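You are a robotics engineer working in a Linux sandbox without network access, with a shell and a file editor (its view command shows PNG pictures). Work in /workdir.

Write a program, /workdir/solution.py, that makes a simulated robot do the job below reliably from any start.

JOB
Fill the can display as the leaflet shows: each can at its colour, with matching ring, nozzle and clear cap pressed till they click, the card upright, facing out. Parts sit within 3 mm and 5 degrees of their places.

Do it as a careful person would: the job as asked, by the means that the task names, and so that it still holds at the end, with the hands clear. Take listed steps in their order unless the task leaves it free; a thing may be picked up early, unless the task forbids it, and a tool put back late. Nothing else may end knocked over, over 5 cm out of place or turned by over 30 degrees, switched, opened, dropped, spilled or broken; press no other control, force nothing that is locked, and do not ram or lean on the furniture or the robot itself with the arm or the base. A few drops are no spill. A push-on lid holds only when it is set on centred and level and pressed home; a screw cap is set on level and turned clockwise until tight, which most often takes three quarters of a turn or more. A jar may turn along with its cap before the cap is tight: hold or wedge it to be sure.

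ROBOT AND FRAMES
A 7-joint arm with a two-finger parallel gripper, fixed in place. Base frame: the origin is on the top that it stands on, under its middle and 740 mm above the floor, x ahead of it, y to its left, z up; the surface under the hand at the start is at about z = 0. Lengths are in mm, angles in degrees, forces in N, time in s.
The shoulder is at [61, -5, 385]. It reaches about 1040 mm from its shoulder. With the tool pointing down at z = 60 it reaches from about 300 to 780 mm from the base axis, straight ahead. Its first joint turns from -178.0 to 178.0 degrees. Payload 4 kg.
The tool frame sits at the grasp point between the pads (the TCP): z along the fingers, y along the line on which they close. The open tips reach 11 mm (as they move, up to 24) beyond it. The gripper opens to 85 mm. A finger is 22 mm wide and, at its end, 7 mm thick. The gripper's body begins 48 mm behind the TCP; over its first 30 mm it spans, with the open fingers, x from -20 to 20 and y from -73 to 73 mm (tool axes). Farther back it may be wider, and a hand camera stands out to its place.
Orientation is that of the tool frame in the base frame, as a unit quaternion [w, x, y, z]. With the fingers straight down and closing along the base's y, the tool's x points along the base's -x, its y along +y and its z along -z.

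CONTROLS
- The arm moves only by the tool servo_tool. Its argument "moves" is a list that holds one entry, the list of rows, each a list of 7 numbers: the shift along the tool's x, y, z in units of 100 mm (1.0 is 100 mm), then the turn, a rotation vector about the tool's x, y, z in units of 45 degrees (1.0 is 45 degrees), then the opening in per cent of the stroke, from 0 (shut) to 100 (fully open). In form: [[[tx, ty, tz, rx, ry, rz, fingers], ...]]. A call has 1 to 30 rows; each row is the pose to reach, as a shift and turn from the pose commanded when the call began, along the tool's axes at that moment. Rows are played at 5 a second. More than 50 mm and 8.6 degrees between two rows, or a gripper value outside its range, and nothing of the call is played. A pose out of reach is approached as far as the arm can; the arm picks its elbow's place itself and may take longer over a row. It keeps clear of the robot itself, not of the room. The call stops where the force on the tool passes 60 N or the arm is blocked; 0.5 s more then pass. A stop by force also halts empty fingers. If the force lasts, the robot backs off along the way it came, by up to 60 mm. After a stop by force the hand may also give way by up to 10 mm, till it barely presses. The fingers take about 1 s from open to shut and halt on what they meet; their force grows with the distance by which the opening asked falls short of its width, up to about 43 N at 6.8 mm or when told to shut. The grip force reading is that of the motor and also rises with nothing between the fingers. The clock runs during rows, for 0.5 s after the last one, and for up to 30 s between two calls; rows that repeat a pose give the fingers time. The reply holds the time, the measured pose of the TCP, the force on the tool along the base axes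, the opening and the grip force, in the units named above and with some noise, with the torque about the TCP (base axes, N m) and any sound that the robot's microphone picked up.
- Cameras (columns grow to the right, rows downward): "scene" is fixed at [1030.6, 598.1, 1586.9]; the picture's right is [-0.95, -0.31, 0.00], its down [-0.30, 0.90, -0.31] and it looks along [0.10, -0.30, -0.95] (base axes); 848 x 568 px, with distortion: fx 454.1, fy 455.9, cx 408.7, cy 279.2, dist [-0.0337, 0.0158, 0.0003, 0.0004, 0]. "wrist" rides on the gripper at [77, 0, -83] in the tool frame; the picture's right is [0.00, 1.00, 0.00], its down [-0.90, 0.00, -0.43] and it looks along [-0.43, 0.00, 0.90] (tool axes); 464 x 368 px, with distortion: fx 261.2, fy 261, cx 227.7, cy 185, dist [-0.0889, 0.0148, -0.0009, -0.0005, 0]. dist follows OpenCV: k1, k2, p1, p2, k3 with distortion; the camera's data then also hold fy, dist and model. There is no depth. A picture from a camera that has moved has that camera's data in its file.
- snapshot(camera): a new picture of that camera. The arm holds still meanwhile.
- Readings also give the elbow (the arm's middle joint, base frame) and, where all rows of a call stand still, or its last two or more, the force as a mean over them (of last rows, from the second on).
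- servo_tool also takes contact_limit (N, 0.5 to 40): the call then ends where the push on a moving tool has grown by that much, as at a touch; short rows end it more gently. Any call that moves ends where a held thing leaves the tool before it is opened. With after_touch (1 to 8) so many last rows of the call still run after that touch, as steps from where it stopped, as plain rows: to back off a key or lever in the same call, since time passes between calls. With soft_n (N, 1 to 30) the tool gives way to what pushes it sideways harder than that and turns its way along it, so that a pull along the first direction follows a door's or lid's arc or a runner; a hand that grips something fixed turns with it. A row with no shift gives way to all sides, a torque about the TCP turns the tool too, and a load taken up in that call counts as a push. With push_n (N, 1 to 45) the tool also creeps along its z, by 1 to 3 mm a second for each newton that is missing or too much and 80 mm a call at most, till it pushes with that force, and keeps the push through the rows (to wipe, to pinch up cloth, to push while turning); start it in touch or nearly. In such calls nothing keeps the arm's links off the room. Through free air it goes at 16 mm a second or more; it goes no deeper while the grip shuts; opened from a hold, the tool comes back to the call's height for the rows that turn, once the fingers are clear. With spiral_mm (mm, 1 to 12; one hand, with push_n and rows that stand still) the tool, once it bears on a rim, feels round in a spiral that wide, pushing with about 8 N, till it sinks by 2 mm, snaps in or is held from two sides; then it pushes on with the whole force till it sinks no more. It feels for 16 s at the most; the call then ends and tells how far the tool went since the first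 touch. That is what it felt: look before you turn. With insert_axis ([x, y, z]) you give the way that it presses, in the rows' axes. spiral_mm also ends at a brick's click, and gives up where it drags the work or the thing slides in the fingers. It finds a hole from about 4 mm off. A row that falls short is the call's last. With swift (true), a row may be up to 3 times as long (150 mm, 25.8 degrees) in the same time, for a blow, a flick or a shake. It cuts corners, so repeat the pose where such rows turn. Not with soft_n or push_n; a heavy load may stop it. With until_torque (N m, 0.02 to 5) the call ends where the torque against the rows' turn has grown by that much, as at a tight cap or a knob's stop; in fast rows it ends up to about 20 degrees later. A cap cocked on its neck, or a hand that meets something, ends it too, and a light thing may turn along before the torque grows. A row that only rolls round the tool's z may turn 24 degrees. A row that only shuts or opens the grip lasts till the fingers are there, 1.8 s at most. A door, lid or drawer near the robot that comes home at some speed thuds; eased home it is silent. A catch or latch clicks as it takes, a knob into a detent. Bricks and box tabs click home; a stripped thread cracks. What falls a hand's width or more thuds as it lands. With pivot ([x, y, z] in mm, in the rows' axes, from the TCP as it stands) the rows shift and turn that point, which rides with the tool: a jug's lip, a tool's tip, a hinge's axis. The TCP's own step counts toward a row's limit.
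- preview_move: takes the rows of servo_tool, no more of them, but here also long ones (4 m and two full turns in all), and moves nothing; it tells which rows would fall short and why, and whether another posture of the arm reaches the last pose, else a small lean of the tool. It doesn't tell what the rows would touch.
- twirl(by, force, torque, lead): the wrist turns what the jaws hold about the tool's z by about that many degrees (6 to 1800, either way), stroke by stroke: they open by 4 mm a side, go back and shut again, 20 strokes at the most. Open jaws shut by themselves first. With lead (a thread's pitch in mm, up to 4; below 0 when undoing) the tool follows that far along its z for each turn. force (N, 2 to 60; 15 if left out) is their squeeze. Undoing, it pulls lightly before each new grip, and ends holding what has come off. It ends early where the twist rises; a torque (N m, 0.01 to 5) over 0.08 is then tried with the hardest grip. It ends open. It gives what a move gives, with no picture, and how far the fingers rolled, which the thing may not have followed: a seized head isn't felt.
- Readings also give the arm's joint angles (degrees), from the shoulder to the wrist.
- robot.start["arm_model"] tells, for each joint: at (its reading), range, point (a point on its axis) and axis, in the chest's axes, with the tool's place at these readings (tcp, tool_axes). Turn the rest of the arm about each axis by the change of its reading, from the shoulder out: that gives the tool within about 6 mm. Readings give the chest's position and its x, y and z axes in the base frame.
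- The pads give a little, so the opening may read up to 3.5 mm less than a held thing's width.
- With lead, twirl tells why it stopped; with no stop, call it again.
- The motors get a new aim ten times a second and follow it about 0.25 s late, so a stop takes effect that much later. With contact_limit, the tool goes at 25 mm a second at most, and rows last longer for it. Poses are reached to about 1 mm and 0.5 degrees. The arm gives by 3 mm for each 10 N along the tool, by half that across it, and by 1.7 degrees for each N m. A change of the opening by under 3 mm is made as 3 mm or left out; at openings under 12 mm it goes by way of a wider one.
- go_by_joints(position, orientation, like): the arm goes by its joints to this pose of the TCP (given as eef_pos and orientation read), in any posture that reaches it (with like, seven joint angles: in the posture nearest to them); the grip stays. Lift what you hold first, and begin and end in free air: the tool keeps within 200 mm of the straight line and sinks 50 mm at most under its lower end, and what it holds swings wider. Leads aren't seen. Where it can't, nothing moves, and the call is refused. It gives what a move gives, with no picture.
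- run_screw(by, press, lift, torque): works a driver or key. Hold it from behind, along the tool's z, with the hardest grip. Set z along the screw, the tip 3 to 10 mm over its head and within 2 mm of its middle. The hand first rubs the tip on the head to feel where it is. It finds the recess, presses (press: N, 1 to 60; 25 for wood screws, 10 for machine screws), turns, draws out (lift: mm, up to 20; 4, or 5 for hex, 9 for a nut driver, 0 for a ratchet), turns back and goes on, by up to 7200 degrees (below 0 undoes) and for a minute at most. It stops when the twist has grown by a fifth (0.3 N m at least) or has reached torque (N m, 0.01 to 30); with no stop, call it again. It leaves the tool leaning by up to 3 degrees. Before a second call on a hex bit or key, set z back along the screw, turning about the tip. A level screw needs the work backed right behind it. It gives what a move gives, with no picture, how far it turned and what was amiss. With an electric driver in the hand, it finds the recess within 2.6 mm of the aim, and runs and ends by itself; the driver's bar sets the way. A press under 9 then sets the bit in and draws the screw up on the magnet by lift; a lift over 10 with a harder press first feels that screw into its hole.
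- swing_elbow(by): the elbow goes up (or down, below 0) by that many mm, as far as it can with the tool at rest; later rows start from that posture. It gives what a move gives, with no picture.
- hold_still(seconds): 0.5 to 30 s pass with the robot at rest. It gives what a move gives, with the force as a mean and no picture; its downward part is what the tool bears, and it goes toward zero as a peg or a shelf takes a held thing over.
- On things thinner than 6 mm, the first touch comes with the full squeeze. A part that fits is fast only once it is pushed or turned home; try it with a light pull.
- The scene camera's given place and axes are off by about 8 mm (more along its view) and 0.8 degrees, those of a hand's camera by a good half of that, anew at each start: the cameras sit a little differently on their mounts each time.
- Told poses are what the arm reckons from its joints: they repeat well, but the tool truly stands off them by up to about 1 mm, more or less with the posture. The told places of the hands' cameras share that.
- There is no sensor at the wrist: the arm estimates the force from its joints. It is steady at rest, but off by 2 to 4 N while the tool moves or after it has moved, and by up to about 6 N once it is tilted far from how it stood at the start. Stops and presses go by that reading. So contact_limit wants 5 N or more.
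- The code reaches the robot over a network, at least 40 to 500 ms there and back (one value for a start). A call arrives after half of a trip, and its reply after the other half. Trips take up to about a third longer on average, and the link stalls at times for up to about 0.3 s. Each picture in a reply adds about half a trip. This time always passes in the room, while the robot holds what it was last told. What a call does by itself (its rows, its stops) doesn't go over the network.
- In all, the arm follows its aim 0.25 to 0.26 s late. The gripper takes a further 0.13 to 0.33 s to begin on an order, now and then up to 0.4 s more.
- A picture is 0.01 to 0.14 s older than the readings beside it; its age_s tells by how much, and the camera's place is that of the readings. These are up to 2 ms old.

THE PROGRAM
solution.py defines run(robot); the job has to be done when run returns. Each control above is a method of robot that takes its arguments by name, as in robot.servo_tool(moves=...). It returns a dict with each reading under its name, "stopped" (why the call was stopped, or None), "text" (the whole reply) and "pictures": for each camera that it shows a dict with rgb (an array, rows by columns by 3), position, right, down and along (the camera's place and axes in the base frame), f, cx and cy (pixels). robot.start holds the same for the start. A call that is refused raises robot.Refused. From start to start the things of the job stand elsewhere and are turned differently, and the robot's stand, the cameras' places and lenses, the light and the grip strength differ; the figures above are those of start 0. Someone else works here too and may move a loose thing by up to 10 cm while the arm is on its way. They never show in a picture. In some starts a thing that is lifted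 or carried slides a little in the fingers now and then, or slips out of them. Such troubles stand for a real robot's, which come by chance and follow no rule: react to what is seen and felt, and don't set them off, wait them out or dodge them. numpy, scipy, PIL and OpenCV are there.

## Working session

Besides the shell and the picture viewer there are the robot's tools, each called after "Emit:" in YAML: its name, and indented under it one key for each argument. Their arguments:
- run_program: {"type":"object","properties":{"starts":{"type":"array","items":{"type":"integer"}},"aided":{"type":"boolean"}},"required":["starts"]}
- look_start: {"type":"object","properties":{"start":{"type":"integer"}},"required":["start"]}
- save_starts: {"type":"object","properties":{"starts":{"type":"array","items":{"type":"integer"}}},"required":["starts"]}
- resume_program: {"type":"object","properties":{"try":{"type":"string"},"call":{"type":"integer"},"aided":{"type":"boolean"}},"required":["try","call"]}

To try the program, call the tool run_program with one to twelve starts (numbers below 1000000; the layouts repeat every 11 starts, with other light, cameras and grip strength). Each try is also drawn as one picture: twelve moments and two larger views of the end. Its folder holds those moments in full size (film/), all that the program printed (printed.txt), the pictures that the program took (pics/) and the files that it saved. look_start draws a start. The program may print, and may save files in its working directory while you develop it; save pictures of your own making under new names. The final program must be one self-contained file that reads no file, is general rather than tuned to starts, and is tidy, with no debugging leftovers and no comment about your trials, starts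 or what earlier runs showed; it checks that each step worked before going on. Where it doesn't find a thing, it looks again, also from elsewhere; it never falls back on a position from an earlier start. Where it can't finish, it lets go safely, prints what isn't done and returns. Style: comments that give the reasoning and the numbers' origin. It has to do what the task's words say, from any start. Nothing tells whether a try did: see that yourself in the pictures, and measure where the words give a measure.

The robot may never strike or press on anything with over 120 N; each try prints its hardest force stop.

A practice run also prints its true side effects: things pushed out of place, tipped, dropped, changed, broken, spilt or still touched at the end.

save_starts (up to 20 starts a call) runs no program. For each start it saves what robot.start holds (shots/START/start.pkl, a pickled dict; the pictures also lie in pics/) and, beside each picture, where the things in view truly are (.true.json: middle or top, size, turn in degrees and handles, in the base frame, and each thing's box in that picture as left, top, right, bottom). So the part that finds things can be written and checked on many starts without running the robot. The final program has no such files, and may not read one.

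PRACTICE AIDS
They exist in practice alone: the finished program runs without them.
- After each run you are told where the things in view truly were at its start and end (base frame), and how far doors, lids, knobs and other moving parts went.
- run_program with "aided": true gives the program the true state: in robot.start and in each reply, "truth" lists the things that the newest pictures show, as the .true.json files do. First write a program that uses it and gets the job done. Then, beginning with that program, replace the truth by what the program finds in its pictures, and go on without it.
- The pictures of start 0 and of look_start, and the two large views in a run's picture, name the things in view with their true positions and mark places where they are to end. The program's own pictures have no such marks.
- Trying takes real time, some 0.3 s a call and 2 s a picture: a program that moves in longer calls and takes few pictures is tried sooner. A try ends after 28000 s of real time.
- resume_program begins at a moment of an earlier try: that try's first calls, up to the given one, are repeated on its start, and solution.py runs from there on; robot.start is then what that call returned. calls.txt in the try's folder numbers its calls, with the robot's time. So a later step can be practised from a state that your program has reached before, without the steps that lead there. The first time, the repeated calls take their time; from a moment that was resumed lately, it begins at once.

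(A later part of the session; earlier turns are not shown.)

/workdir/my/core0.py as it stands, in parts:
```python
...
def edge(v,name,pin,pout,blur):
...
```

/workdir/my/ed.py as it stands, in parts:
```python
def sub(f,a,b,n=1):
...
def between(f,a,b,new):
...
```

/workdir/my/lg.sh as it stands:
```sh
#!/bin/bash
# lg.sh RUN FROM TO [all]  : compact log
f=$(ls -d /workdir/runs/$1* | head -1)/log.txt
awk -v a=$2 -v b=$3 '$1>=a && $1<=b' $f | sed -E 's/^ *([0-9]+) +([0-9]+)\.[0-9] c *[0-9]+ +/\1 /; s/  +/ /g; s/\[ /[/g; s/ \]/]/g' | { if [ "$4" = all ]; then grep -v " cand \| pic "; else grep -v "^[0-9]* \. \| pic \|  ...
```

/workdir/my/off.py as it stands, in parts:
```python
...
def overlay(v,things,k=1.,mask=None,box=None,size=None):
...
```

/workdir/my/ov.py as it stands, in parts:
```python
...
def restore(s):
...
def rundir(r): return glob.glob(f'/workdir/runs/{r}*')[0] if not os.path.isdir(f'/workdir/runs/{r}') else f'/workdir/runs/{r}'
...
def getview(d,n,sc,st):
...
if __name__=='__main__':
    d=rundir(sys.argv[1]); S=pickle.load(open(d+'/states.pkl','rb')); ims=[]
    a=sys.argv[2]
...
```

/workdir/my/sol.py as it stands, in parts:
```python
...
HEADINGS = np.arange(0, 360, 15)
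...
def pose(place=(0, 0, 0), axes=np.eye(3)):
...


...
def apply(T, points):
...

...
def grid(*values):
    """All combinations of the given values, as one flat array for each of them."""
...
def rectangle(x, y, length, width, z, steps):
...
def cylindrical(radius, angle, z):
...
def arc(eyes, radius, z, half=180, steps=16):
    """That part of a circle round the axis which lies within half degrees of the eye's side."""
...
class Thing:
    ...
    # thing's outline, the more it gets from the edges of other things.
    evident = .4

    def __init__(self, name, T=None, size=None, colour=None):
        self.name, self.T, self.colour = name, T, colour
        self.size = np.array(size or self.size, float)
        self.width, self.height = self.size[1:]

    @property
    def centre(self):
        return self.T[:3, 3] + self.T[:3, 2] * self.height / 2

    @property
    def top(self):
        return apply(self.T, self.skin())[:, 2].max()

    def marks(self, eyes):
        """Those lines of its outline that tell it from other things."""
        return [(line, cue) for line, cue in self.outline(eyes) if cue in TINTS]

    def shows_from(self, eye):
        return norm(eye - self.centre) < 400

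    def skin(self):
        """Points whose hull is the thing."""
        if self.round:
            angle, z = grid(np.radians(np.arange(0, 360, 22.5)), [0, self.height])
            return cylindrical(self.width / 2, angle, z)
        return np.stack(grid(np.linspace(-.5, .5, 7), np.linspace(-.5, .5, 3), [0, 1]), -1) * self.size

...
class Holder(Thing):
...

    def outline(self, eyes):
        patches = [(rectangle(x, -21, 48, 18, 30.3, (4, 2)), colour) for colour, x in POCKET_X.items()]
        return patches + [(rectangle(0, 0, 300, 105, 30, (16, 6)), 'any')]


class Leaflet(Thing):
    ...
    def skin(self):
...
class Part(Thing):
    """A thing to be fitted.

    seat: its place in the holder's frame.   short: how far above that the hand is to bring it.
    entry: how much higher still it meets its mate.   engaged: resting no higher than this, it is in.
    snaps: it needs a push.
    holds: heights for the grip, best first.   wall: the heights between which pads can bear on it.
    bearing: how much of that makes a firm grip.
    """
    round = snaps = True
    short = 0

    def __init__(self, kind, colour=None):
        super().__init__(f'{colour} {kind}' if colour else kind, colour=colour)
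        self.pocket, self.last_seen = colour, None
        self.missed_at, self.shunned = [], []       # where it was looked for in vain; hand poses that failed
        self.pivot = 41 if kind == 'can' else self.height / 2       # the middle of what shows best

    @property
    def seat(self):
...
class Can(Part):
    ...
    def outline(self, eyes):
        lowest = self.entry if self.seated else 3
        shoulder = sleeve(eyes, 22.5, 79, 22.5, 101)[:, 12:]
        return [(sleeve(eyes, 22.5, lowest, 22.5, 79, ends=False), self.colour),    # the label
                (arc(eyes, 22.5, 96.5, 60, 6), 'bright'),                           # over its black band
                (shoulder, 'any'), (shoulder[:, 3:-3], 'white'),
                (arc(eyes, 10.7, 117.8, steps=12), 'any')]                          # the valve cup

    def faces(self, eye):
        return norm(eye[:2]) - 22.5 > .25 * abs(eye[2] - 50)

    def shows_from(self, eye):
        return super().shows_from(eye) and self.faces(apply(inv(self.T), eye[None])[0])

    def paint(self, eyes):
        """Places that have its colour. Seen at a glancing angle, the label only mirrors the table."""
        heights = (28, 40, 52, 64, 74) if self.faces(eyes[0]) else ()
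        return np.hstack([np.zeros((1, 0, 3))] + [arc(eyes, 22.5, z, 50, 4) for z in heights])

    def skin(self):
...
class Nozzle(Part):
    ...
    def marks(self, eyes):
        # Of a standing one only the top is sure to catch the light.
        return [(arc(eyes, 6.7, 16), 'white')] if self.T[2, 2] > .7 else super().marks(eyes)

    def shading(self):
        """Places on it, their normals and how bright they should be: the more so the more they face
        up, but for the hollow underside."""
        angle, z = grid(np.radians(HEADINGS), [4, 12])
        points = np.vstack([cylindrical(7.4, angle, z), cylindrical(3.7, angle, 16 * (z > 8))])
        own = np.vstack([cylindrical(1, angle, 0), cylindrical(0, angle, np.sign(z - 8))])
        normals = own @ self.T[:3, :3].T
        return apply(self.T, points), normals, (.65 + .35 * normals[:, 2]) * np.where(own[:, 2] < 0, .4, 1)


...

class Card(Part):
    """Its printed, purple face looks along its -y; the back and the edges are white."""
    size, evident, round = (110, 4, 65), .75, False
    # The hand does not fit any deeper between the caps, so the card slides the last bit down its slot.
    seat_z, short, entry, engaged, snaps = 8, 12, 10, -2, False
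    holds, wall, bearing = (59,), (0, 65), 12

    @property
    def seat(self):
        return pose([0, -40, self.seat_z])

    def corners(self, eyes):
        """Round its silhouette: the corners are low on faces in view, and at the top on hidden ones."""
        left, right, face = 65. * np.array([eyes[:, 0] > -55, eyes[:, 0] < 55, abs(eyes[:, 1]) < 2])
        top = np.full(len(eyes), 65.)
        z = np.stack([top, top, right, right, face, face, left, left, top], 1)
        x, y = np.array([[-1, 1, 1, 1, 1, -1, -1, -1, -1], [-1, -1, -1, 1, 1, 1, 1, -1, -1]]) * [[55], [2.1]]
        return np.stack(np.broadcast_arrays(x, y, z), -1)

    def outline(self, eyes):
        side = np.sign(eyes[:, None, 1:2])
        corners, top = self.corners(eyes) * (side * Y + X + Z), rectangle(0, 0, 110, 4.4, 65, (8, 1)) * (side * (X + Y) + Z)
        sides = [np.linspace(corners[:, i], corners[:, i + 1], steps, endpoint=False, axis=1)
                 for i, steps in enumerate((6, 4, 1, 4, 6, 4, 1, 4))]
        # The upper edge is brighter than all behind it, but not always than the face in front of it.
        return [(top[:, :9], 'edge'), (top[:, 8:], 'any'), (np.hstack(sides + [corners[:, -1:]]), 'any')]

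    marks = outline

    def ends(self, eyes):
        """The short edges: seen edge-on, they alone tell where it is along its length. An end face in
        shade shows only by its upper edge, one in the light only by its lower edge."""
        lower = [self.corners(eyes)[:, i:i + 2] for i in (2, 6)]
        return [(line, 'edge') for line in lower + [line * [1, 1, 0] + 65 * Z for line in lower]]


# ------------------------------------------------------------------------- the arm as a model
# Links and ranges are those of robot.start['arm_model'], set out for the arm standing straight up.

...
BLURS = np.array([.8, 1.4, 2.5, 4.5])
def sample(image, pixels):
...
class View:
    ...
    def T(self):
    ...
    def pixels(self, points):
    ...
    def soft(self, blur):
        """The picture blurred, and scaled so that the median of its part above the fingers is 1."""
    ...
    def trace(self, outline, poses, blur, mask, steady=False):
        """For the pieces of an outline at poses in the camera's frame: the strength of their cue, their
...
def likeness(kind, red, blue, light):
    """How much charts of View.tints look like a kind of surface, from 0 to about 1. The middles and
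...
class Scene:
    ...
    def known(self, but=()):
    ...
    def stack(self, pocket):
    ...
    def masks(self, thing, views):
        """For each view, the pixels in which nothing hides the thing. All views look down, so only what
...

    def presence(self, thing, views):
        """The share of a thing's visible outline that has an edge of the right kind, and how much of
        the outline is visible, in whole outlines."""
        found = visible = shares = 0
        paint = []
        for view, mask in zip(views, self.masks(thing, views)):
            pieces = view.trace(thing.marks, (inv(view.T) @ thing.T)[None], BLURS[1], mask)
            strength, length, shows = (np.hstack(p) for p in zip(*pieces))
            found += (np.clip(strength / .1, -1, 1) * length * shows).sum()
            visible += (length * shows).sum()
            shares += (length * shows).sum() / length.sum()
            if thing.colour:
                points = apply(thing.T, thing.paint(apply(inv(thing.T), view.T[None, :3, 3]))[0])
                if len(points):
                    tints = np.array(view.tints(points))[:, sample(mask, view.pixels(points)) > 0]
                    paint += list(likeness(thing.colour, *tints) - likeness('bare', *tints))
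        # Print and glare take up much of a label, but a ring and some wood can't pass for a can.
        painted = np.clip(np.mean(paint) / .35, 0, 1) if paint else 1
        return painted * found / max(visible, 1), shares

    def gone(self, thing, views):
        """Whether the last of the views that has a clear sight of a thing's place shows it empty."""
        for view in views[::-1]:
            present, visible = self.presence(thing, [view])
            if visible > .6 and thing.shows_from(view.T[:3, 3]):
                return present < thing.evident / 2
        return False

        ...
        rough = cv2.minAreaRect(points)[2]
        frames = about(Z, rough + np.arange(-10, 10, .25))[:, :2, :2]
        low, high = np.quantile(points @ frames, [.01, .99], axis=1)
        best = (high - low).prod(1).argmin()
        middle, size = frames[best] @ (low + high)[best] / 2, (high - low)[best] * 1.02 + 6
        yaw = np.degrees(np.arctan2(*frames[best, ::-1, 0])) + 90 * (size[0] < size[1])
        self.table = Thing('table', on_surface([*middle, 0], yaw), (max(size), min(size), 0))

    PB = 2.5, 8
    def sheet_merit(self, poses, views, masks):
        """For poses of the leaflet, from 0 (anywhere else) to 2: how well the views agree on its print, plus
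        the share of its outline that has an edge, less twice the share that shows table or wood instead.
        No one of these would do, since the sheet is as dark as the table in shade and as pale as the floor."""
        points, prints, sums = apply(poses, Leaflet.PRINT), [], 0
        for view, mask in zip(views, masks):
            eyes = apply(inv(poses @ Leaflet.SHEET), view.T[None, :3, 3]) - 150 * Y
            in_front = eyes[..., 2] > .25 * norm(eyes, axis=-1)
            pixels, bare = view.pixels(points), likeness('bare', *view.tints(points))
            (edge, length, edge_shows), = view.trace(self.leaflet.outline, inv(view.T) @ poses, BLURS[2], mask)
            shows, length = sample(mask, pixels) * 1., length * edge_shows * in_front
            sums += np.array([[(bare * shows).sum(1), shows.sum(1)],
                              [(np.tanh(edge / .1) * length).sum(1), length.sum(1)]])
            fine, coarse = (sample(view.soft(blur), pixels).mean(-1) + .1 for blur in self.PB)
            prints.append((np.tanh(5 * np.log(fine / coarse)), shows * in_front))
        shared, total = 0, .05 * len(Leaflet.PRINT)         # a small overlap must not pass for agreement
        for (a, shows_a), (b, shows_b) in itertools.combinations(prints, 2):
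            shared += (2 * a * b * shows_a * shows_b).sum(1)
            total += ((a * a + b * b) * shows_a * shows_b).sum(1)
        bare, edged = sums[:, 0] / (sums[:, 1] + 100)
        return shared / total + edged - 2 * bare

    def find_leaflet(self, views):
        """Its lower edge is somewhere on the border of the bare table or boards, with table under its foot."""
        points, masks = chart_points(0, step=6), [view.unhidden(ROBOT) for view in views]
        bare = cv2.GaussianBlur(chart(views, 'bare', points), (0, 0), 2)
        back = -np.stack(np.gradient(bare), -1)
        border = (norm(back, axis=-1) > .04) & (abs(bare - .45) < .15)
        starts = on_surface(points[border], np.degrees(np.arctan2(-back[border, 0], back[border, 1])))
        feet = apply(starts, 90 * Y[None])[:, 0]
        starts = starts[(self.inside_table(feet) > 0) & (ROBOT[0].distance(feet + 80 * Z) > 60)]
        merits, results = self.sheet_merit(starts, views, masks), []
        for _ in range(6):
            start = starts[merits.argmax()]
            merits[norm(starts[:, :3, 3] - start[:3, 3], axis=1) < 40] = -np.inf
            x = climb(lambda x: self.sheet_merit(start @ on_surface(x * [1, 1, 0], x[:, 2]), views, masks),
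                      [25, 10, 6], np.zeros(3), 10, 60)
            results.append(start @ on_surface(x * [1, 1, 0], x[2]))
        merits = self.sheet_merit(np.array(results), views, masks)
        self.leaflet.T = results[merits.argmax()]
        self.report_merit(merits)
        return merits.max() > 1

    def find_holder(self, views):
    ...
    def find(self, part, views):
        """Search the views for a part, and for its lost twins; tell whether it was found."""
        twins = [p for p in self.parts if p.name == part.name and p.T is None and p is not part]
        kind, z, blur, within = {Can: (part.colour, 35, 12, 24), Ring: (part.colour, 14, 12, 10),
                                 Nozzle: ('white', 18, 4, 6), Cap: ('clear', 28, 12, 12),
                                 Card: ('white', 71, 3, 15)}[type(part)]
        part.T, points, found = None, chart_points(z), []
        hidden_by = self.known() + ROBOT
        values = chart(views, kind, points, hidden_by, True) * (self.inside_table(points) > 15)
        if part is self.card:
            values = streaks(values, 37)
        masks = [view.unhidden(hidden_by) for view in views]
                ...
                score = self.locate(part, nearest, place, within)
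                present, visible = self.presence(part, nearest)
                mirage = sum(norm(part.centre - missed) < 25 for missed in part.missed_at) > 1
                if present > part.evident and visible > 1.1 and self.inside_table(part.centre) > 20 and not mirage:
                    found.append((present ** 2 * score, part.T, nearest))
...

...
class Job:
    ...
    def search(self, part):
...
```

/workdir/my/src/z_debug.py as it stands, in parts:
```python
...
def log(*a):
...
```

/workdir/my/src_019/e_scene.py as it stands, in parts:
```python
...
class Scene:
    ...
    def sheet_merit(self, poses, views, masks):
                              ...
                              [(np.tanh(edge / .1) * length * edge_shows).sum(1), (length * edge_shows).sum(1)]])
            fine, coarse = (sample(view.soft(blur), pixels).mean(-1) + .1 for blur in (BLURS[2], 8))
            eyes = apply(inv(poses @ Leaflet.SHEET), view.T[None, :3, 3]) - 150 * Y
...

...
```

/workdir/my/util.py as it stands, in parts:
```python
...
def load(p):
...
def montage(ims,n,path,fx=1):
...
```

View /workdir/my/a.png

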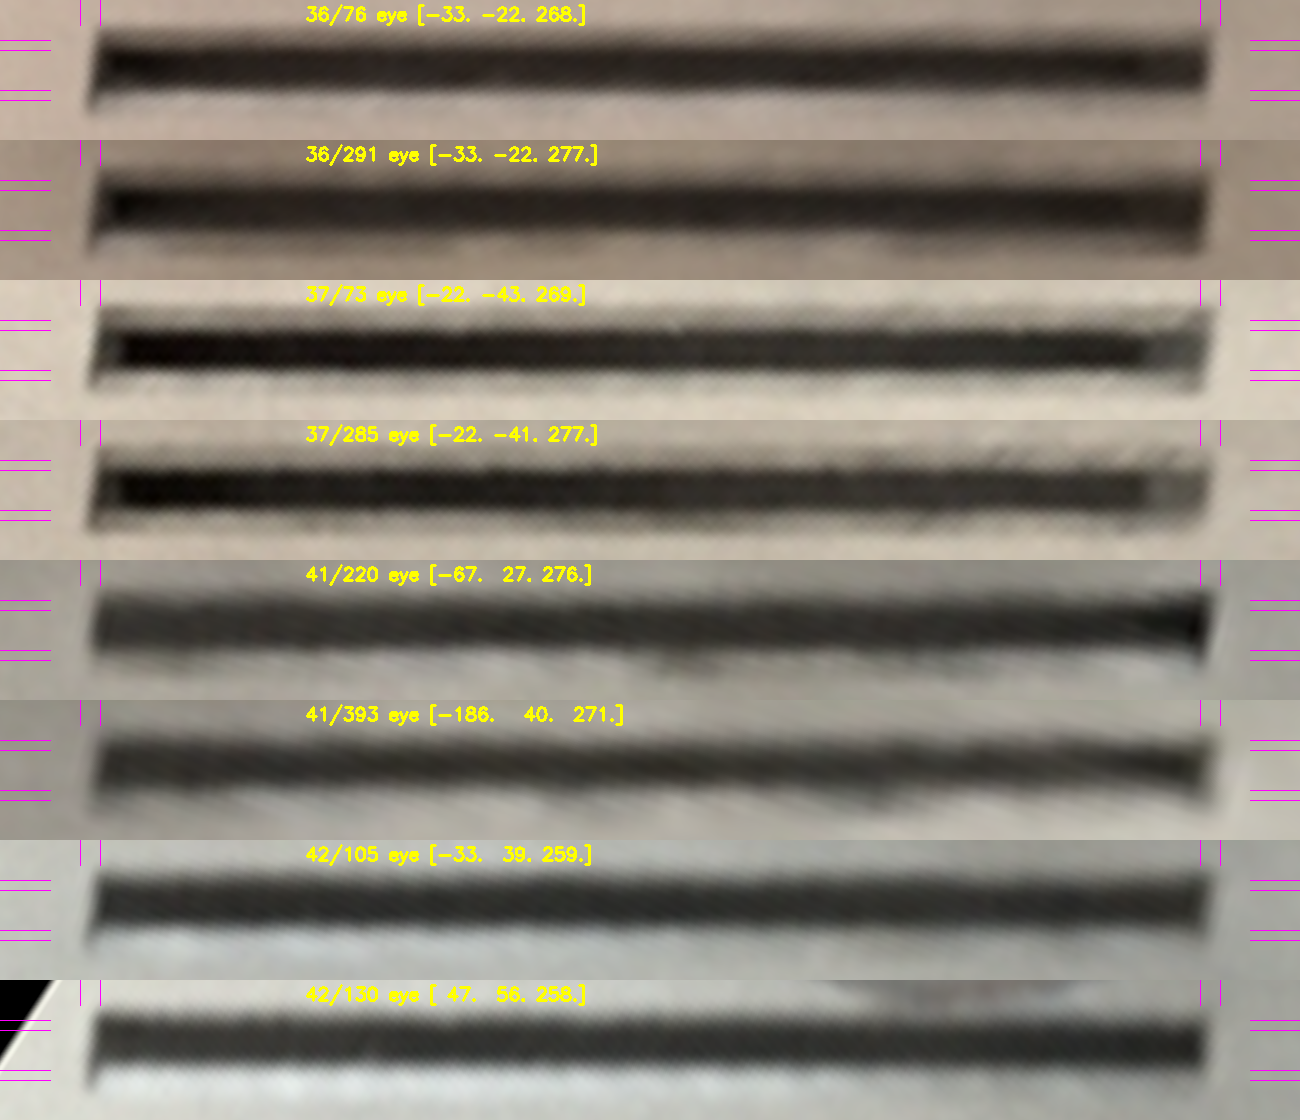

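```bash
cd /workdir/my; W=170 ./lg.sh 020_start41 120 131 all; W=170 ./lg.sh 020_start41 176 196 | grep "take\|took"; echo; W=170 ./lg.sh 020_start35 214 226 all;  W=170 ./lg.sh 020_start35 88 120 | head -24
```

```text
120 . go_by [695.6 95.4 249.3] F [0.2 0.3 -0.6] op 44.7 g 37.0 q [10 59 -1 39 4 88 34] 
122 . go_by [578.6 132.1 230.8] F [0. 0. 0.6] op 44.7 g 36.5 q [24 36 0 94 27 46 92] 
124 REFUSED go_by_joints it found no way there; nothing moved
125 . servo 20 [555.2 81.6 216.3] F [-0.2 -0.3 -0.7] op 44.7 g 37.1 q 
126 . servo 26 [561.3 1.4 231.] F [-0.1 0.1 0.3] op 44.7 g 37.4 q 
127 display True holder [654.7 54.2 15.] t0 y-112 ERR [-0.3 -0.8 -0.] tilt 0/0 dyaw-0.4 pres 0.00 0.00 []
127 > insert red can
128 . servo 12 [699. 133.3 142.3] F [-0.1 0.6 0.4] op 44.7 g 37.5 q 
129 . servo 3 [698.6 134.3 141.4] F [-0.7 1.3 -0.2] op 44.7 g 36.8 q 
130 . servo 3 [698.4 133.8 140.9] F [-0.6 1.9 -0.7] op 44.7 g 37.7 q 
130 !! TROUBLE the hand fell short of its place
130 > deliver red can True
130 bring True [710.2 146.8 98.7] lean20 head-172 q [14. 50. 0. 80. 4. 31. -9.]
131 . go_by [761.2 73.5 189.] F [-0.7 -0.5 0.3] op 44.7 g 37.1 q [14 64 24 42 -19 73 -85] 

214 . servo 3 [672.1 94.9 103.5] F [0.1 -0.8 0.6] op 44.7 g 24.3 q 
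215 . servo 3 [672.3 95.9 149.1] F [0.3 -1.5 0.3] op 44.7 g 24.1 q 
215 bring False [617.3 -97.8 61.9] lean40 head-190 q [-10. 46. 0. 122. -0. -28. 0.]
216 . go_by [671.9 93.8 198.4] F [1.1 -0.8 -0.8] op 44.4 g 24.1 q [9 39 0 111 -4 -10 2] 
217 . go_by [616.9 -97.9 128.7] F [1.9 0.2 -0.1] op 44.4 g 23.3 q [-10 46 0 122 0 -29 -1] 
218 gripfit [0. 0.] p0 s[659.] | [-0. -20.] p0 s[727.] | [-2.1 3.2] p0 s[886.] | [-6.9 1.7] p2 s[1064.]
219 . servo 3 [617.2 -97.9 163.7] F [1. -1.2 -0.2] op 44.4 g 23.9 q 
220 gripfit [0. 0.] p0 s[656.] | [-0. 8.7] p0 s[808.] | [-3.5 0.1] p0 s[949.] | [-11. -0.4] p4 s[1175.]
220 grip [-21.6 -0. 63.1] pitch 144.5 green can [636.1 -101.6 128.8] t4 y170 ERR [6.1 -2.6 -23.2] tilt 4/16
220 > set_down green can
221 . servo 6 [612.3 -97. 78.6] F [0. 1. 6.4] op 44.4 g 23.7 q 
222 . servo 3 [612.7 -96.8 78.6] F [-1.5 1.7 10.1] op 44.4 g 23.9 q 
223 . servo 5 [614.7 -97.6 159.2] F [0.3 -1.8 -0.5] op 44.4 g 23.5 q 
223 !! TROUBLE the hand met something on its way
223 > deliver green can True
223 bring True [663.8 95.1 71.9] lean35 head-172 q [9. 46. 0. 110. -5. -11. 4.]
224 . go_by [614.9 -99.2 209.9] F [0.1 -0.3 -0.6] op 44.4 g 23.8 q [-10 34 0 121 1 -14 -1] 
225 . go_by [663.7 95.3 138.8] F [-0.4 -1.1 0.3] op 44.4 g 24.0 q [10 46 1 110 -3 -12 1] 
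226 gripfit [-0. 0.] p0 s[663.] | [-0. 0.7] p0 s[671.] | [2.8 -1.6] p0 s[922.] | [3.1 -1.7] p-0 s[927.]
88 > inspect green can
88 > search green can
95 find ['green can [697.4 -20.5 32.5] t79 y-19 ERR [-0.6 -0.5 -0.5] tilt 79/80']
99 = green can [697.9 -20.3 33.7] t83 y-14 ERR [-0.1 -0.3 0.7] tilt 83/80 pres [0.87, 0.74]
99 take c3.0 [695.4 -17.2 43.5] lean33 head-51 q [12. 56. 0. 86. 56. 35. 70.]
103 !! TROUBLE the green can is no longer where it was
104 > pick green can
105 > inspect green can
109 = green can [699.7 -17.9 40.2] t71 y-41 ERR [1.7 2.1 7.2] tilt 71/80 pres [0.26, 0.8]
109 take c2.4 [699. -16.9 45.4] lean31 head-53 q [11. 56. 0. 83. 49. 38. 77.]
113 place green can [701.7 -18.2 40.2] t71 y-44 ERR [3.7 1.8 7.2] tilt 71/80 pres 0.35 0.94
116 place green can [702.4 -17.9 40.2] t71 y-44 ERR [4.4 2.1 7.2] tilt 71/80 pres 0.07 0.77
118 took [-38.2 0. 53.4] pitch 140.1
119 > deliver green can True
119 bring True [677. 97.7 73.5] lean40 head-172 q [10. 47. 0. 111. -4. -18. 2.]
```

```bash
cd /workdir/my; W=190 ./lg.sh 020_start41 112 120 all;  W=190 ./lg.sh 020_start41 131 196 all | grep -v "gripfit\|display\|> " | head -44; W=150 ./lg.sh 020_start35 119 215 | grep "grip \|>\|!!" | head -30
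```

```text
112 . servo 22 T [819.7 -252.7 98.3] F [-1.1 0.9 2.] op 60.9 g 0.1 q 
113 place red can [821.8 -253.8 70.5] t0 y2 ERR [-0.2 0.2 -0.5] tilt 0/0 pres 0.38 1.00
114 . servo 3 [819.8 -252.8 98.6] F [-1.1 0.9 1.9] op 60.9 g 0.1 q 
115 . servo 2 [819.7 -252.9 98.7] F [-1.1 0.9 2.2] op 44.7 g 36.7 q 
115 took [-28.7 0. 86.1] pitch 160.1
116 . servo 7 [819.1 -253.2 243.3] F [-0.1 -0.3 -0.2] op 44.7 g 37.1 q 
116 > deliver red can True
116 bring True [710.5 147. 98.7] lean20 head-172 q [14. 50. 0. 80. 4. 31. -9.]
117 . go_by [758.3 -233.8 363.2] F [0.4 -1.4 -0.5] op 44.7 g 37.0 q [-20 49 -1 42 -1 69 5] 
118 . go_by [710.4 147.2 165.3] F [-0.4 -0.3 -0.5] op 44.7 g 37.6 q [13 50 -1 80 5 31 -10] 
119 gripfit [0. 0.] p0 s[693.] | [0. 0.7] p0 s[706.] | [0.1 -1.6] p-0 s[748.] | [0.1 -1.9] p0 s[767.]
119 grip [-28.7 0. 86.1] pitch 160.1 red can [712.5 147.1 136.9] t0 y-172 ERR [0.5 0.1 -0.1] tilt 0/0
119 > find_again holder
119 > search_holder
120 . go_by [695.6 95.4 249.3] F [0.2 0.3 -0.6] op 44.7 g 37.0 q [10 59 -1 39 4 88 34] 
131 . go_by [761.2 73.5 189.] F [-0.7 -0.5 0.3] op 44.7 g 37.1 q [14 64 24 42 -19 73 -85] 
132 . go_by [710.4 146.3 216.3] F [-0.5 -0.2 -0.8] op 44.7 g 36.7 q [13 46 0 78 3 37 -8] 
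133 . go_by [709.9 147.2 164.9] F [0.1 0.3 0.3] op 44.7 g 36.8 q [14 50 0 80 4 31 -9] 
134 grip [-28.7 0. 86.1] pitch 160.1 red can [712.2 147. 136.7] t0 y-173 ERR [0.2 -0. -0.3] tilt 0/0
135 . go_by [695.7 94.4 249.1] F [-1.5 0.5 0.1] op 44.7 g 36.9 q [10 59 0 39 4 88 34] 
137 . go_by [578.4 130.3 230.8] F [-1. -0.7 -0.9] op 44.7 g 37.4 q [25 36 0 94 27 46 92] 
139 REFUSED go_by_joints it found no way there; nothing moved
140 . servo 20 [555.5 80.1 217.] F [-0.9 0.4 -1.8] op 44.7 g 37.1 q 
141 . servo 26 [561.4 -0.8 230.] F [0.1 0.7 0.9] op 44.7 g 36.7 q 
143 . servo 12 [698.7 133.3 142.3] F [-1. 0.3 -0.8] op 44.7 g 36.9 q 
144 . servo 3 [699. 134.3 141.4] F [-1. 0.9 -0.3] op 44.7 g 36.8 q 
145 . servo 3 [699.1 134.4 141.1] F [-0.7 0.4 -0.2] op 44.7 g 37.5 q 
145 !! TROUBLE the hand fell short of its place
145 bring True [710.4 146.9 98.7] lean20 head-172 q [14. 50. 0. 80. 4. 31. -9.]
146 . go_by [762.8 72.2 189.4] F [-0.6 0.4 -0.7] op 44.7 g 36.8 q [15 64 27 42 -22 73 -84] 
147 . go_by [710.6 147.9 216.2] F [0.4 0.3 1.4] op 44.7 g 37.0 q [13 46 -1 78 4 37 -8] 
148 . go_by [710. 146.4 165.5] F [-1.1 -0.4 0.2] op 44.7 g 36.8 q [13 50 0 80 4 31 -9] 
149 grip [-28.7 0. 86.1] pitch 160.1 red can [712.4 146.2 137.4] t0 y-172 ERR [0.4 0.2 0.4] tilt 0/0
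150 . go_by [696.2 94.6 249.2] F [-1.8 -0.8 -1.3] op 44.7 g 37.0 q [10 60 -1 38 5 88 34] 
152 . go_by [578.8 131.4 231.1] F [-1.8 -0.4 -0.9] op 44.7 g 36.9 q [24 36 -1 94 27 46 92] 
154 REFUSED go_by_joints it found no way there; nothing moved
155 . servo 20 [555.1 80.4 216.3] F [-1.3 -0.7 1.1] op 44.7 g 36.8 q 
156 . servo 26 [561.1 0. 230.5] F [-0.2 -0.4 0.] op 44.7 g 37.0 q 
158 . servo 12 [698.9 133.4 142.2] F [-1.4 0.5 -0.6] op 44.7 g 37.1 q 
159 . servo 3 [698.5 134.8 141.8] F [-2.4 0.1 -0.8] op 44.7 g 37.1 q 
160 . servo 3 [698.5 134.2 141.3] F [-1.4 0.4 -1.5] op 44.7 g 36.7 q 
160 !! TROUBLE the hand fell short of its place
160 bring True [710.3 146.8 98.7] lean20 head-172 q [14. 50. 0. 80. 4. 31. -9.]
161 . go_by [762.1 73.7 189.7] F [-1.6 0.2 -1.] op 44.7 g 37.1 q [15 64 26 41 -21 73 -85] 
162 . go_by [710.4 146.6 216.3] F [-1.1 -0.2 -0.8] op 44.7 g 37.0 q [13 46 0 78 3 37 -8] 
163 . go_by [710.2 146.4 165.7] F [-0.7 0. 1.8] op 44.7 g 37.0 q [14 50 1 80 4 30 -9] 
164 grip [-28.7 0. 86.1] pitch 160.1 red can [712.9 146.6 137.4] t0 y-173 ERR [0.9 -0.4 -0.6] tilt 0/0
165 . go_by [695.8 95.2 249.3] F [-1.3 0.2 -0.1] op 44.3 g 36.6 q [10 59 -1 38 5 88 34] 
167 . go_by [578.2 131.2 230.5] F [-1.7 -0.4 -1.8] op 44.3 g 37.4 q [24 36 -1 94 27 46 92] 
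169 REFUSED go_by_joints it found no way there; nothing moved
170 . servo 20 [555.3 80.8 216.1] F [0.1 0.4 -0.5] op 44.3 g 36.9 q 
171 . servo 26 [561.3 0.3 230.8] F [-1.5 -0.8 0.3] op 44.3 g 37.0 q 
173 . servo 12 [699.1 133. 142.5] F [-1.9 1.4 -1.4] op 44.3 g 37.2 q 
174 . servo 3 [698.8 133.7 141.7] F [-2.2 1.2 -0.8] op 44.3 g 37.2 q 
175 . servo 3 [698.4 134.3 140.7] F [-1.9 1.4 -0.3] op 44.3 g 37.0 q 
175 !! TROUBLE the hand fell short of its place
175 bring True [710.4 146.7 98.7] lean20 head-172 q [14. 50. 0. 80. 4. 31. -9.]
176 . go_by [762.3 72.8 189.7] F [-1.2 -1. -0.5] op 44.3 g 37.0 q [15 64 26 41 -22 73 -85] 
177 . go_by [710.8 146.6 215.9] F [-0.6 -1. 1.] op 44.3 g 37.4 q [13 45 0 78 3 37 -8] 
119 > deliver green can True
124 grip [-38.2 0. 53.4] pitch 140.1 green can [682.9 98.2 137.2] t0 y-172 ERR [-5.1 -1.8 -30.8] tilt 0/9
124 > insert green can
128 grip [-38.2 0. 53.4] pitch 140.1 green can [683. 97.1 104.4] t0 y-172 ERR [-6. -2.9 -30.6] tilt 0/9
135 grip [-38.2 0. 53.4] pitch 140.1 green can [682.5 96.7 103.8] t0 y-172 ERR [-5.5 -3.3 -31.2] tilt 0/11
144 grip [-38.2 0. 53.4] pitch 140.1 green can [683. 97.5 104.4] t0 y-173 ERR [-6. -1.5 -30.6] tilt 0/13
152 grip [-38.2 0. 53.4] pitch 140.1 green can [683.5 97.4 104.7] t0 y-172 ERR [-5.5 -1.6 -30.3] tilt 0/14
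160 grip [-38.2 0. 53.4] pitch 140.1 green can [683.9 97.5 104.7] t0 y-172 ERR [-5.1 -1.5 -30.3] tilt 0/15
167 grip [-38.2 0. 53.4] pitch 140.1 green can [683.6 98.1 104.8] t0 y-172 ERR [-6.4 -1.9 -30.2] tilt 0/15
175 grip [-29.8 -0. 55.8] pitch 140.1 green can [691.4 99.2 107.9] t0 y-172 ERR [1.4 -0.8 -27.1] tilt 0/16
180 grip [-29.8 -0. 55.8] pitch 140.1 green can [683.7 97.8 104.2] t0 y-172 ERR [1.7 -1.2 8.2] tilt 0/16
185 grip [-29.8 -0. 55.8] pitch 140.1 green can [683.6 97.9 104.1] t0 y-172 ERR [1.6 -1.1 8.1] tilt 0/16
190 grip [-29.8 -0. 55.8] pitch 140.1 green can [683.5 98. 104.9] t0 y-172 ERR [1.5 -1. 7.9] tilt 0/16
195 grip [-29.8 -0. 55.8] pitch 140.1 green can [683.4 98. 104.2] t0 y-172 ERR [1.4 -1. 8.2] tilt 0/16
201 grip [-29.8 -0. 55.8] pitch 140.1 green can [682.7 97.5 103.8] t0 y-173 ERR [1.7 -0.5 7.8] tilt 0/16
206 grip [-29.8 -0. 55.8] pitch 140.1 green can [682.5 97.2 104.5] t0 y-173 ERR [1.5 -0.8 7.5] tilt 0/16
211 grip [-29.8 -0. 55.8] pitch 140.1 green can [682.9 97.2 103.9] t0 y-173 ERR [1.9 -0.8 7.9] tilt 0/16
```

```bash
cd /workdir/my; cat > t55.py <<'EOF'
from ov import *
ims=[]
d=rundir('020_start41'); S=pickle.load(open(d+'/states.pkl','rb')); n=119; sc=restore(S[n]); v=getview(d,n,sc,S[n]); ims.append(overlay(v,sc.known()+v.held,1,sc.masks(sc.holder,[v])[0])); print(sc.presence(sc.holder,[v]))
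d=rundir('020_start35'); S=pickle.load(open(d+'/states.pkl','rb'))
for n in S:
    if 96<=n<=116: sc=restore(S[n]); v=getview(d,n,sc,S[n]); ims.append(overlay(v,sc.known()+v.held,1)); cv2.putText(ims[-1],str(n),(5,20),0,.7,(255,255,0),2)
montage(ims,3,'/workdir/my/a.png')
EOF
python t55.py
```

```text
(np.float32(0.01743793), np.float32(0.16445018))
```

View /workdir/my/a.png

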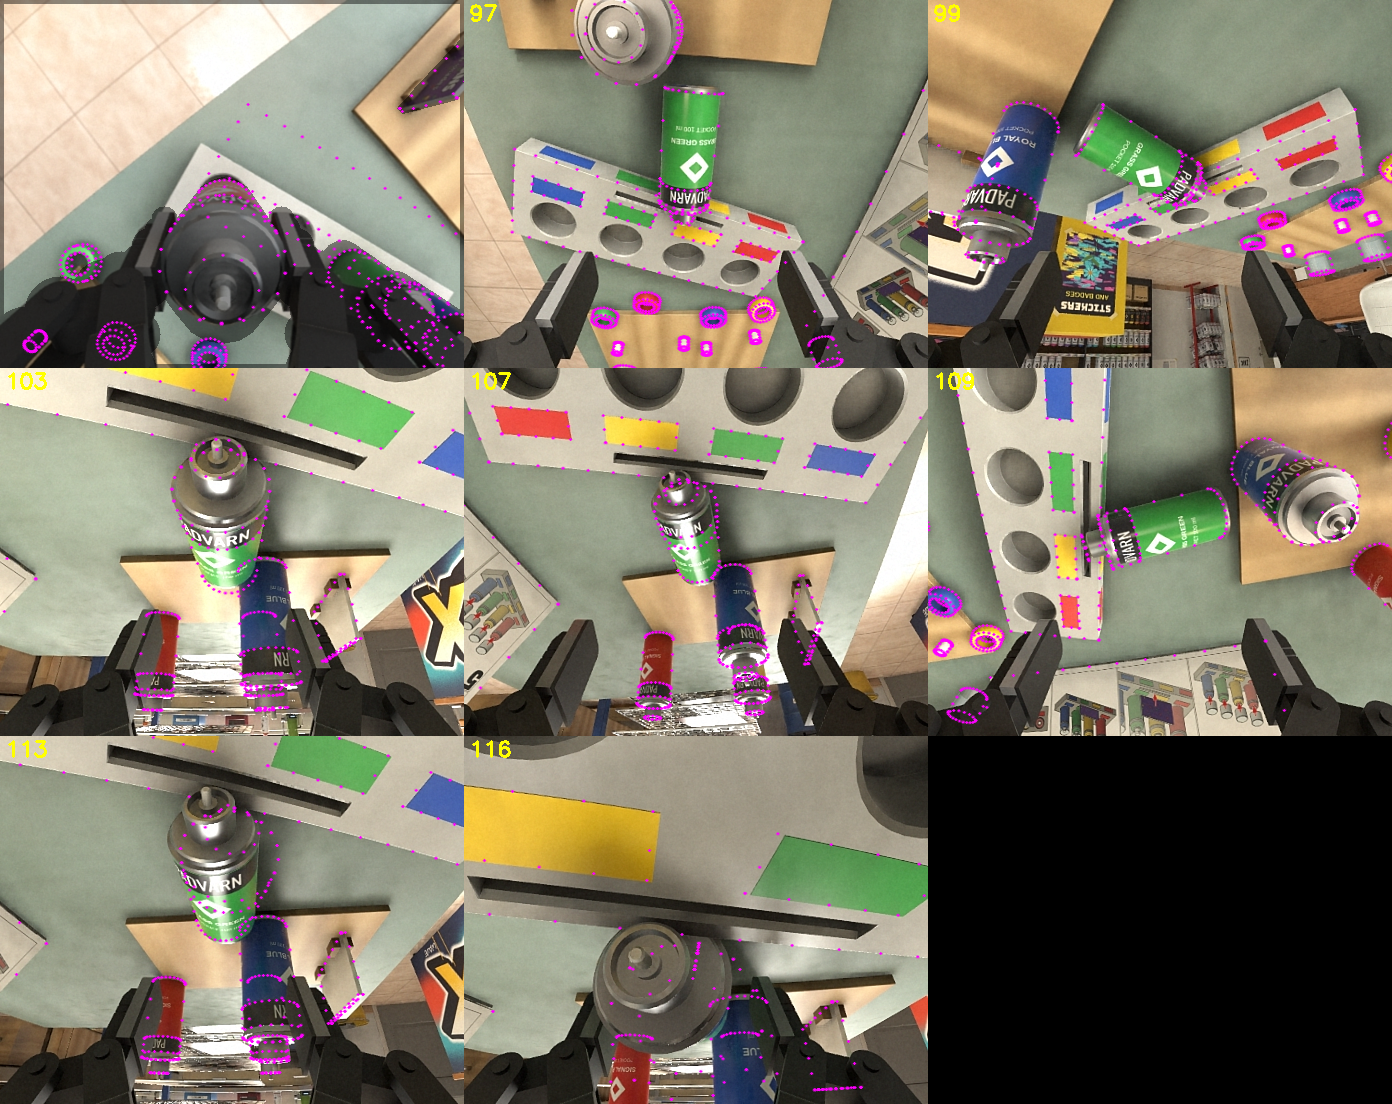

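```bash
cd /workdir/my; cp -r src src_020; cat ed.py; cat > e1.py <<'EOF'
from ed import *
# ---- things
sub('b', """    def outline(self, eyes):
        return [(apply(self.SHEET, rectangle(0, 150.5, 421, 301, 0, (10, 7))), 'paper')]
""", """    def outline(self, eyes):
        return [(apply(self.SHEET, rectangle(0, 150.5, 421, 301, 0, (10, 7))), 'paper')]
""")
sub('b', """    round = snaps = True
    short = 0
""", """    round = snaps = True
    short = sunk = 0        # sunk: how much of it is hidden in the holder just now
""")
sub('b', """    @property
    def toppled(self):
        \"\"\"Such a part is stood up first: that shows which way up it is, and allows a firm grip.\"\"\"
        return bool(self.snaps and self.T[2, 2] < .7)
""", """    @property
    def toppled(self):
        return bool(self.T[2, 2] < .7)

    @property
    def lying(self):
        return bool(abs(self.T[2, 2]) < .7)
""")
sub('b', """        lowest = self.entry if self.seated else 3
""", """        lowest = max(self.sunk, 3)
""")
sub('b', """        return [(arc(eyes, 6.7, 16), 'white')] if self.T[2, 2] > .7 else super().marks(eyes)

    def shading(self):
        \"\"\"Places on it, their normals and how bright they should be: the more so the more they face
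        up, but for the hollow underside.\"\"\"
        angle, z = grid(np.radians(HEADINGS), [4, 12])
        points = np.vstack([cylindrical(7.4, angle, z), cylindrical(3.7, angle, 16 * (z > 8))])
        own = np.vstack([cylindrical(1, angle, 0), cylindrical(0, angle, np.sign(z - 8))])
        normals = own @ self.T[:3, :3].T
        return apply(self.T, points), normals, (.65 + .35 * normals[:, 2]) * np.where(own[:, 2] < 0, .4, 1)
""", """        return super().marks(eyes) if self.lying else [(arc(eyes, 6.7, 16 * (not self.toppled)), 'white')]

    def shading(self):
        \"\"\"Places on it, their normals and how bright they should be: the more so the more they face up.\"\"\"
        angle, z = grid(np.radians(HEADINGS), [4, 12])
        points = np.vstack([cylindrical(7.4, angle, z), cylindrical(4.5, angle, 16 * (z > 8))])
        normals = np.vstack([cylindrical(1, angle, 0), cylindrical(0, angle, np.sign(z - 8))]) @ self.T[:3, :3].T
        return apply(self.T, points), normals, .65 + .35 * normals[:, 2]

    def wrong_way_up(self, view, eye):
        \"\"\"A vote. The light varies by under 0.05 of its mean over the plain top, and by 0.1 to 0.4 over the
        underside, where the bore is.\"\"\"
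        facing = (eye[2] - 8) / norm(eye - 8 * Z)
        end = cylindrical(*grid([0, 1.5, 3, 4.2], np.radians(HEADINGS[::3])), 16 * (facing > 0))
        light = view.tints(apply(self.T, end))[2]
        return facing ** 3 * np.clip(light.std() / light.mean() - .08, -.06, .06)
""")
between('b', "class Card(Part):", None, '''class Card(Part):
    """Its printed, purple face looks along its -y; the back and the edges are white."""
    size, evident, round = (110, 4, 65), .75, False
    # The hand does not fit any deeper between the caps, so the card slides the last bit down its slot.
    seat_z, short, entry, engaged, snaps = 8, 12, 10, -2, False
    holds, wall, bearing = (59,), (0, 65), 12

    @property
    def seat(self):
        return pose([0, -40, self.seat_z])

    def corners(self, eyes):
        """Round its silhouette: the corners are low on faces in view, and at the top on hidden ones."""
        left, right, face = np.where([eyes[:, 0] > -55, eyes[:, 0] < 55, abs(eyes[:, 1]) < 2], 65., self.sunk)
        top = np.full(len(eyes), 65.)
        z = np.stack([top, top, right, right, face, face, left, left, top], 1)
        x, y = np.array([[-1, 1, 1, 1, 1, -1, -1, -1, -1], [-1, -1, -1, 1, 1, 1, 1, -1, -1]]) * [[55], [2.1]]
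        return np.stack(np.broadcast_arrays(x, y, z), -1)

    def outline(self, eyes):
        side = np.sign(eyes[:, None, 1:2])
        if self.lying:
            return [(rectangle(0, 32.5, 110, 65, 2, (6, 4))[:, [0, 2, 1]] * (side * Y + X + Z), 'any')]
        corners = self.corners(eyes) * (side * Y + X + Z)
        top = rectangle(0, 0, 110, 4.4, 65, (8, 1)) * (side * (X + Y) + Z)
        sides = [np.linspace(corners[:, i], corners[:, i + 1], steps, endpoint=False, axis=1)
                 for i, steps in enumerate((6, 4, 1, 4, 6, 4, 1, 4))]
        # The upper edge is brighter than all behind it, but not always than the face in front of it.
        return [(top[:, :9], 'edge'), (top[:, 8:], 'any'), (np.hstack(sides + [corners[:, -1:]]), 'any')]

    marks = outline

    def ends(self, eyes):
        """The short edges: seen edge-on, they alone tell where it is along its length. An end face in
        shade shows only by its upper edge, one in the light only by its lower edge."""
        lower = [self.corners(eyes)[:, i:i + 2] for i in (2, 6)]
        return [(line, 'edge') for line in lower + [line * [1, 1, 0] + 65 * Z for line in lower]]
''')
# ---- scene
sub('e', """    def presence(self, thing, views):""", """    def presence(self, thing, views, outline=None):""")
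between('e', "        found = visible = shares = 0\n", "    def gone(self", '''        found = visible = shares = 0
        for view, mask in zip(views, self.masks(thing, views)):
            pieces = view.trace(outline or thing.marks, (inv(view.T) @ thing.T)[None], BLURS[1], mask)
            strength, length, shows = (np.hstack(p) for p in zip(*pieces))
            # Edges are weaker in the shade, by the square of the light.
            light = sample(view.soft(BLURS[2]), view.pixels(apply(thing.T, thing.skin()))).mean().clip(.7, 1)
            found += (np.clip(strength / .1 / light ** 2, -1, 1) * length * shows).sum()
            visible += (length * shows).sum()
            shares += (length * shows).sum() / length.sum()
        return found / max(visible, 1), shares

    def painted(self, part, views):
        """From 0 to 1, how well the best view shows a part's own colour on it. Print and glare take up
        much of a label, but a ring and some wood can't pass for a can."""
        shares = []
        for view, mask in zip(views, self.masks(part, views)) if part.colour else ():
            points = apply(part.T, part.paint(apply(inv(part.T), view.T[None, :3, 3]))[0])
            shows = sample(mask, view.pixels(points)) > 0
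            if shows.mean() > .4:
                tints = np.array(view.tints(points))[:, shows]
                shares.append((likeness(part.colour, *tints) - likeness('bare', *tints)).mean())
        return np.clip(max(shares, default=1) / .4, 0, 1)

''')
sub('b', """    def faces(self, eye):
        return norm(eye[:2]) - 22.5 > .25 * abs(eye[2] - 50)

    def shows_from(self, eye):
        return super().shows_from(eye) and self.faces(apply(inv(self.T), eye[None])[0])

    def paint(self, eyes):
        \"\"\"Places that have its colour. Seen at a glancing angle, the label only mirrors the table.\"\"\"
        heights = (28, 40, 52, 64, 74) if self.faces(eyes[0]) else ()
        return np.hstack([np.zeros((1, 0, 3))] + [arc(eyes, 22.5, z, 50, 4) for z in heights])
""", """    def shows_from(self, eye):
        \"\"\"Seen at a glancing angle, the label only mirrors the table.\"\"\"
        x, y, z = apply(inv(self.T), eye[None])[0]
        return super().shows_from(eye) and np.hypot(x, y) - 22.5 > .25 * abs(z - 50)

    def paint(self, eyes):
        \"\"\"Places that have its colour.\"\"\"
        return np.hstack([arc(eyes, 22.5, z, 50, 4) for z in (28, 40, 52, 64, 74)])
""")
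sub('e', "    PB = 2.5, 8\n", "")
sub('e', "for blur in self.PB)", "for blur in (BLURS[2], 8))")
sub('e', """    def find_leaflet(self, views):
        \"\"\"Its lower edge is somewhere on the border of the bare table or boards, with table under its foot.\"\"\"""",
"""    def find_leaflet(self, views):
        \"\"\"Its lower edge is somewhere on the border of the bare table or boards, with table under its foot.
        Return the merit of the best place.\"\"\"""")
sub('e', "        return merits.max() > 1\n", "        return merits.max()\n")
sub('e', """                present, visible = self.presence(part, nearest)
""", """                present, visible = self.presence(part, nearest)
                present *= self.painted(part, nearest)
""")
EOF
python e1.py; cat > t56.py <<'EOF'
# painted(): true cases in inspect views and in find views
from ov import *
import re
rows=[]
for d in sorted(glob.glob('/workdir/runs/020_*')):
    S=pickle.load(open(d+'/states.pkl','rb')); pics=[]; done=set()
    for l in open(d+'/log.txt'):
        w=l.split()
        if ' pic ' in l: pics.append(int(w[0]))
        m=re.search(r' = (.*? (can|ring)) \[',l)
        if m:
            name=m.group(1); ns=pics[-2:]; sc=restore(S[ns[-1]]); vs=[getview(d,n,sc,S[n]) for n in ns]
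            p=[p for p in sc.known() if p.name==name][0]
            rows.append((round(float(sc.painted(p,vs)),2),d[-2:],ns[-1],name,round(float(sc.presence(p,vs)[0]),2)))
print(sorted(rows)[:8]); print(sorted(rows,key=lambda r:r[4])[:8])
EOF
python t56.py
```

```text
def sub(f,a,b,n=1):
    p='/workdir/my/src/'+[x for x in __import__('os').listdir('/workdir/my/src') if x.startswith(f)][0]; s=open(p).read()
    assert s.count(a)==n,(f,s.count(a),a[:80]); open(p,'w').write(s.replace(a,b))
def between(f,a,b,new):
    p='/workdir/my/src/'+[x for x in __import__('os').listdir('/workdir/my/src') if x.startswith(f)][0]; s=open(p).read()
    assert s.count(a)==1,(f,s.count(a),a[:80]); i=s.index(a); j=s.index(b,i+len(a)) if b else len(s); open(p,'w').write(s[:i]+new+s[j:])
[(1.0, '26', 56, 'green can', 0.76), (1.0, '26', 81, 'blue can', 0.66), (1.0, '26', 110, 'red can', 0.88), (1.0, '26', 135, 'yellow can', 0.86), (1.0, '26', 163, 'yellow ring', 0.97), (1.0, '26', 195, 'blue ring', 0.96), (1.0, '26', 225, 'red ring', 1.0), (1.0, '26', 257, 'green ring', 0.99)]
[(1.0, '33', 125, 'yellow can', 0.57), (1.0, '33', 154, 'yellow can', 0.57), (1.0, '33', 134, 'yellow can', 0.58), (1.0, '33', 144, 'yellow can', 0.58), (1.0, '33', 163, 'yellow can', 0.58), (1.0, '33', 173, 'yellow can', 0.59), (1.0, '35', 109, 'green can', 0.6), (1.0, '35', 387, 'blue can', 0.61)]
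```

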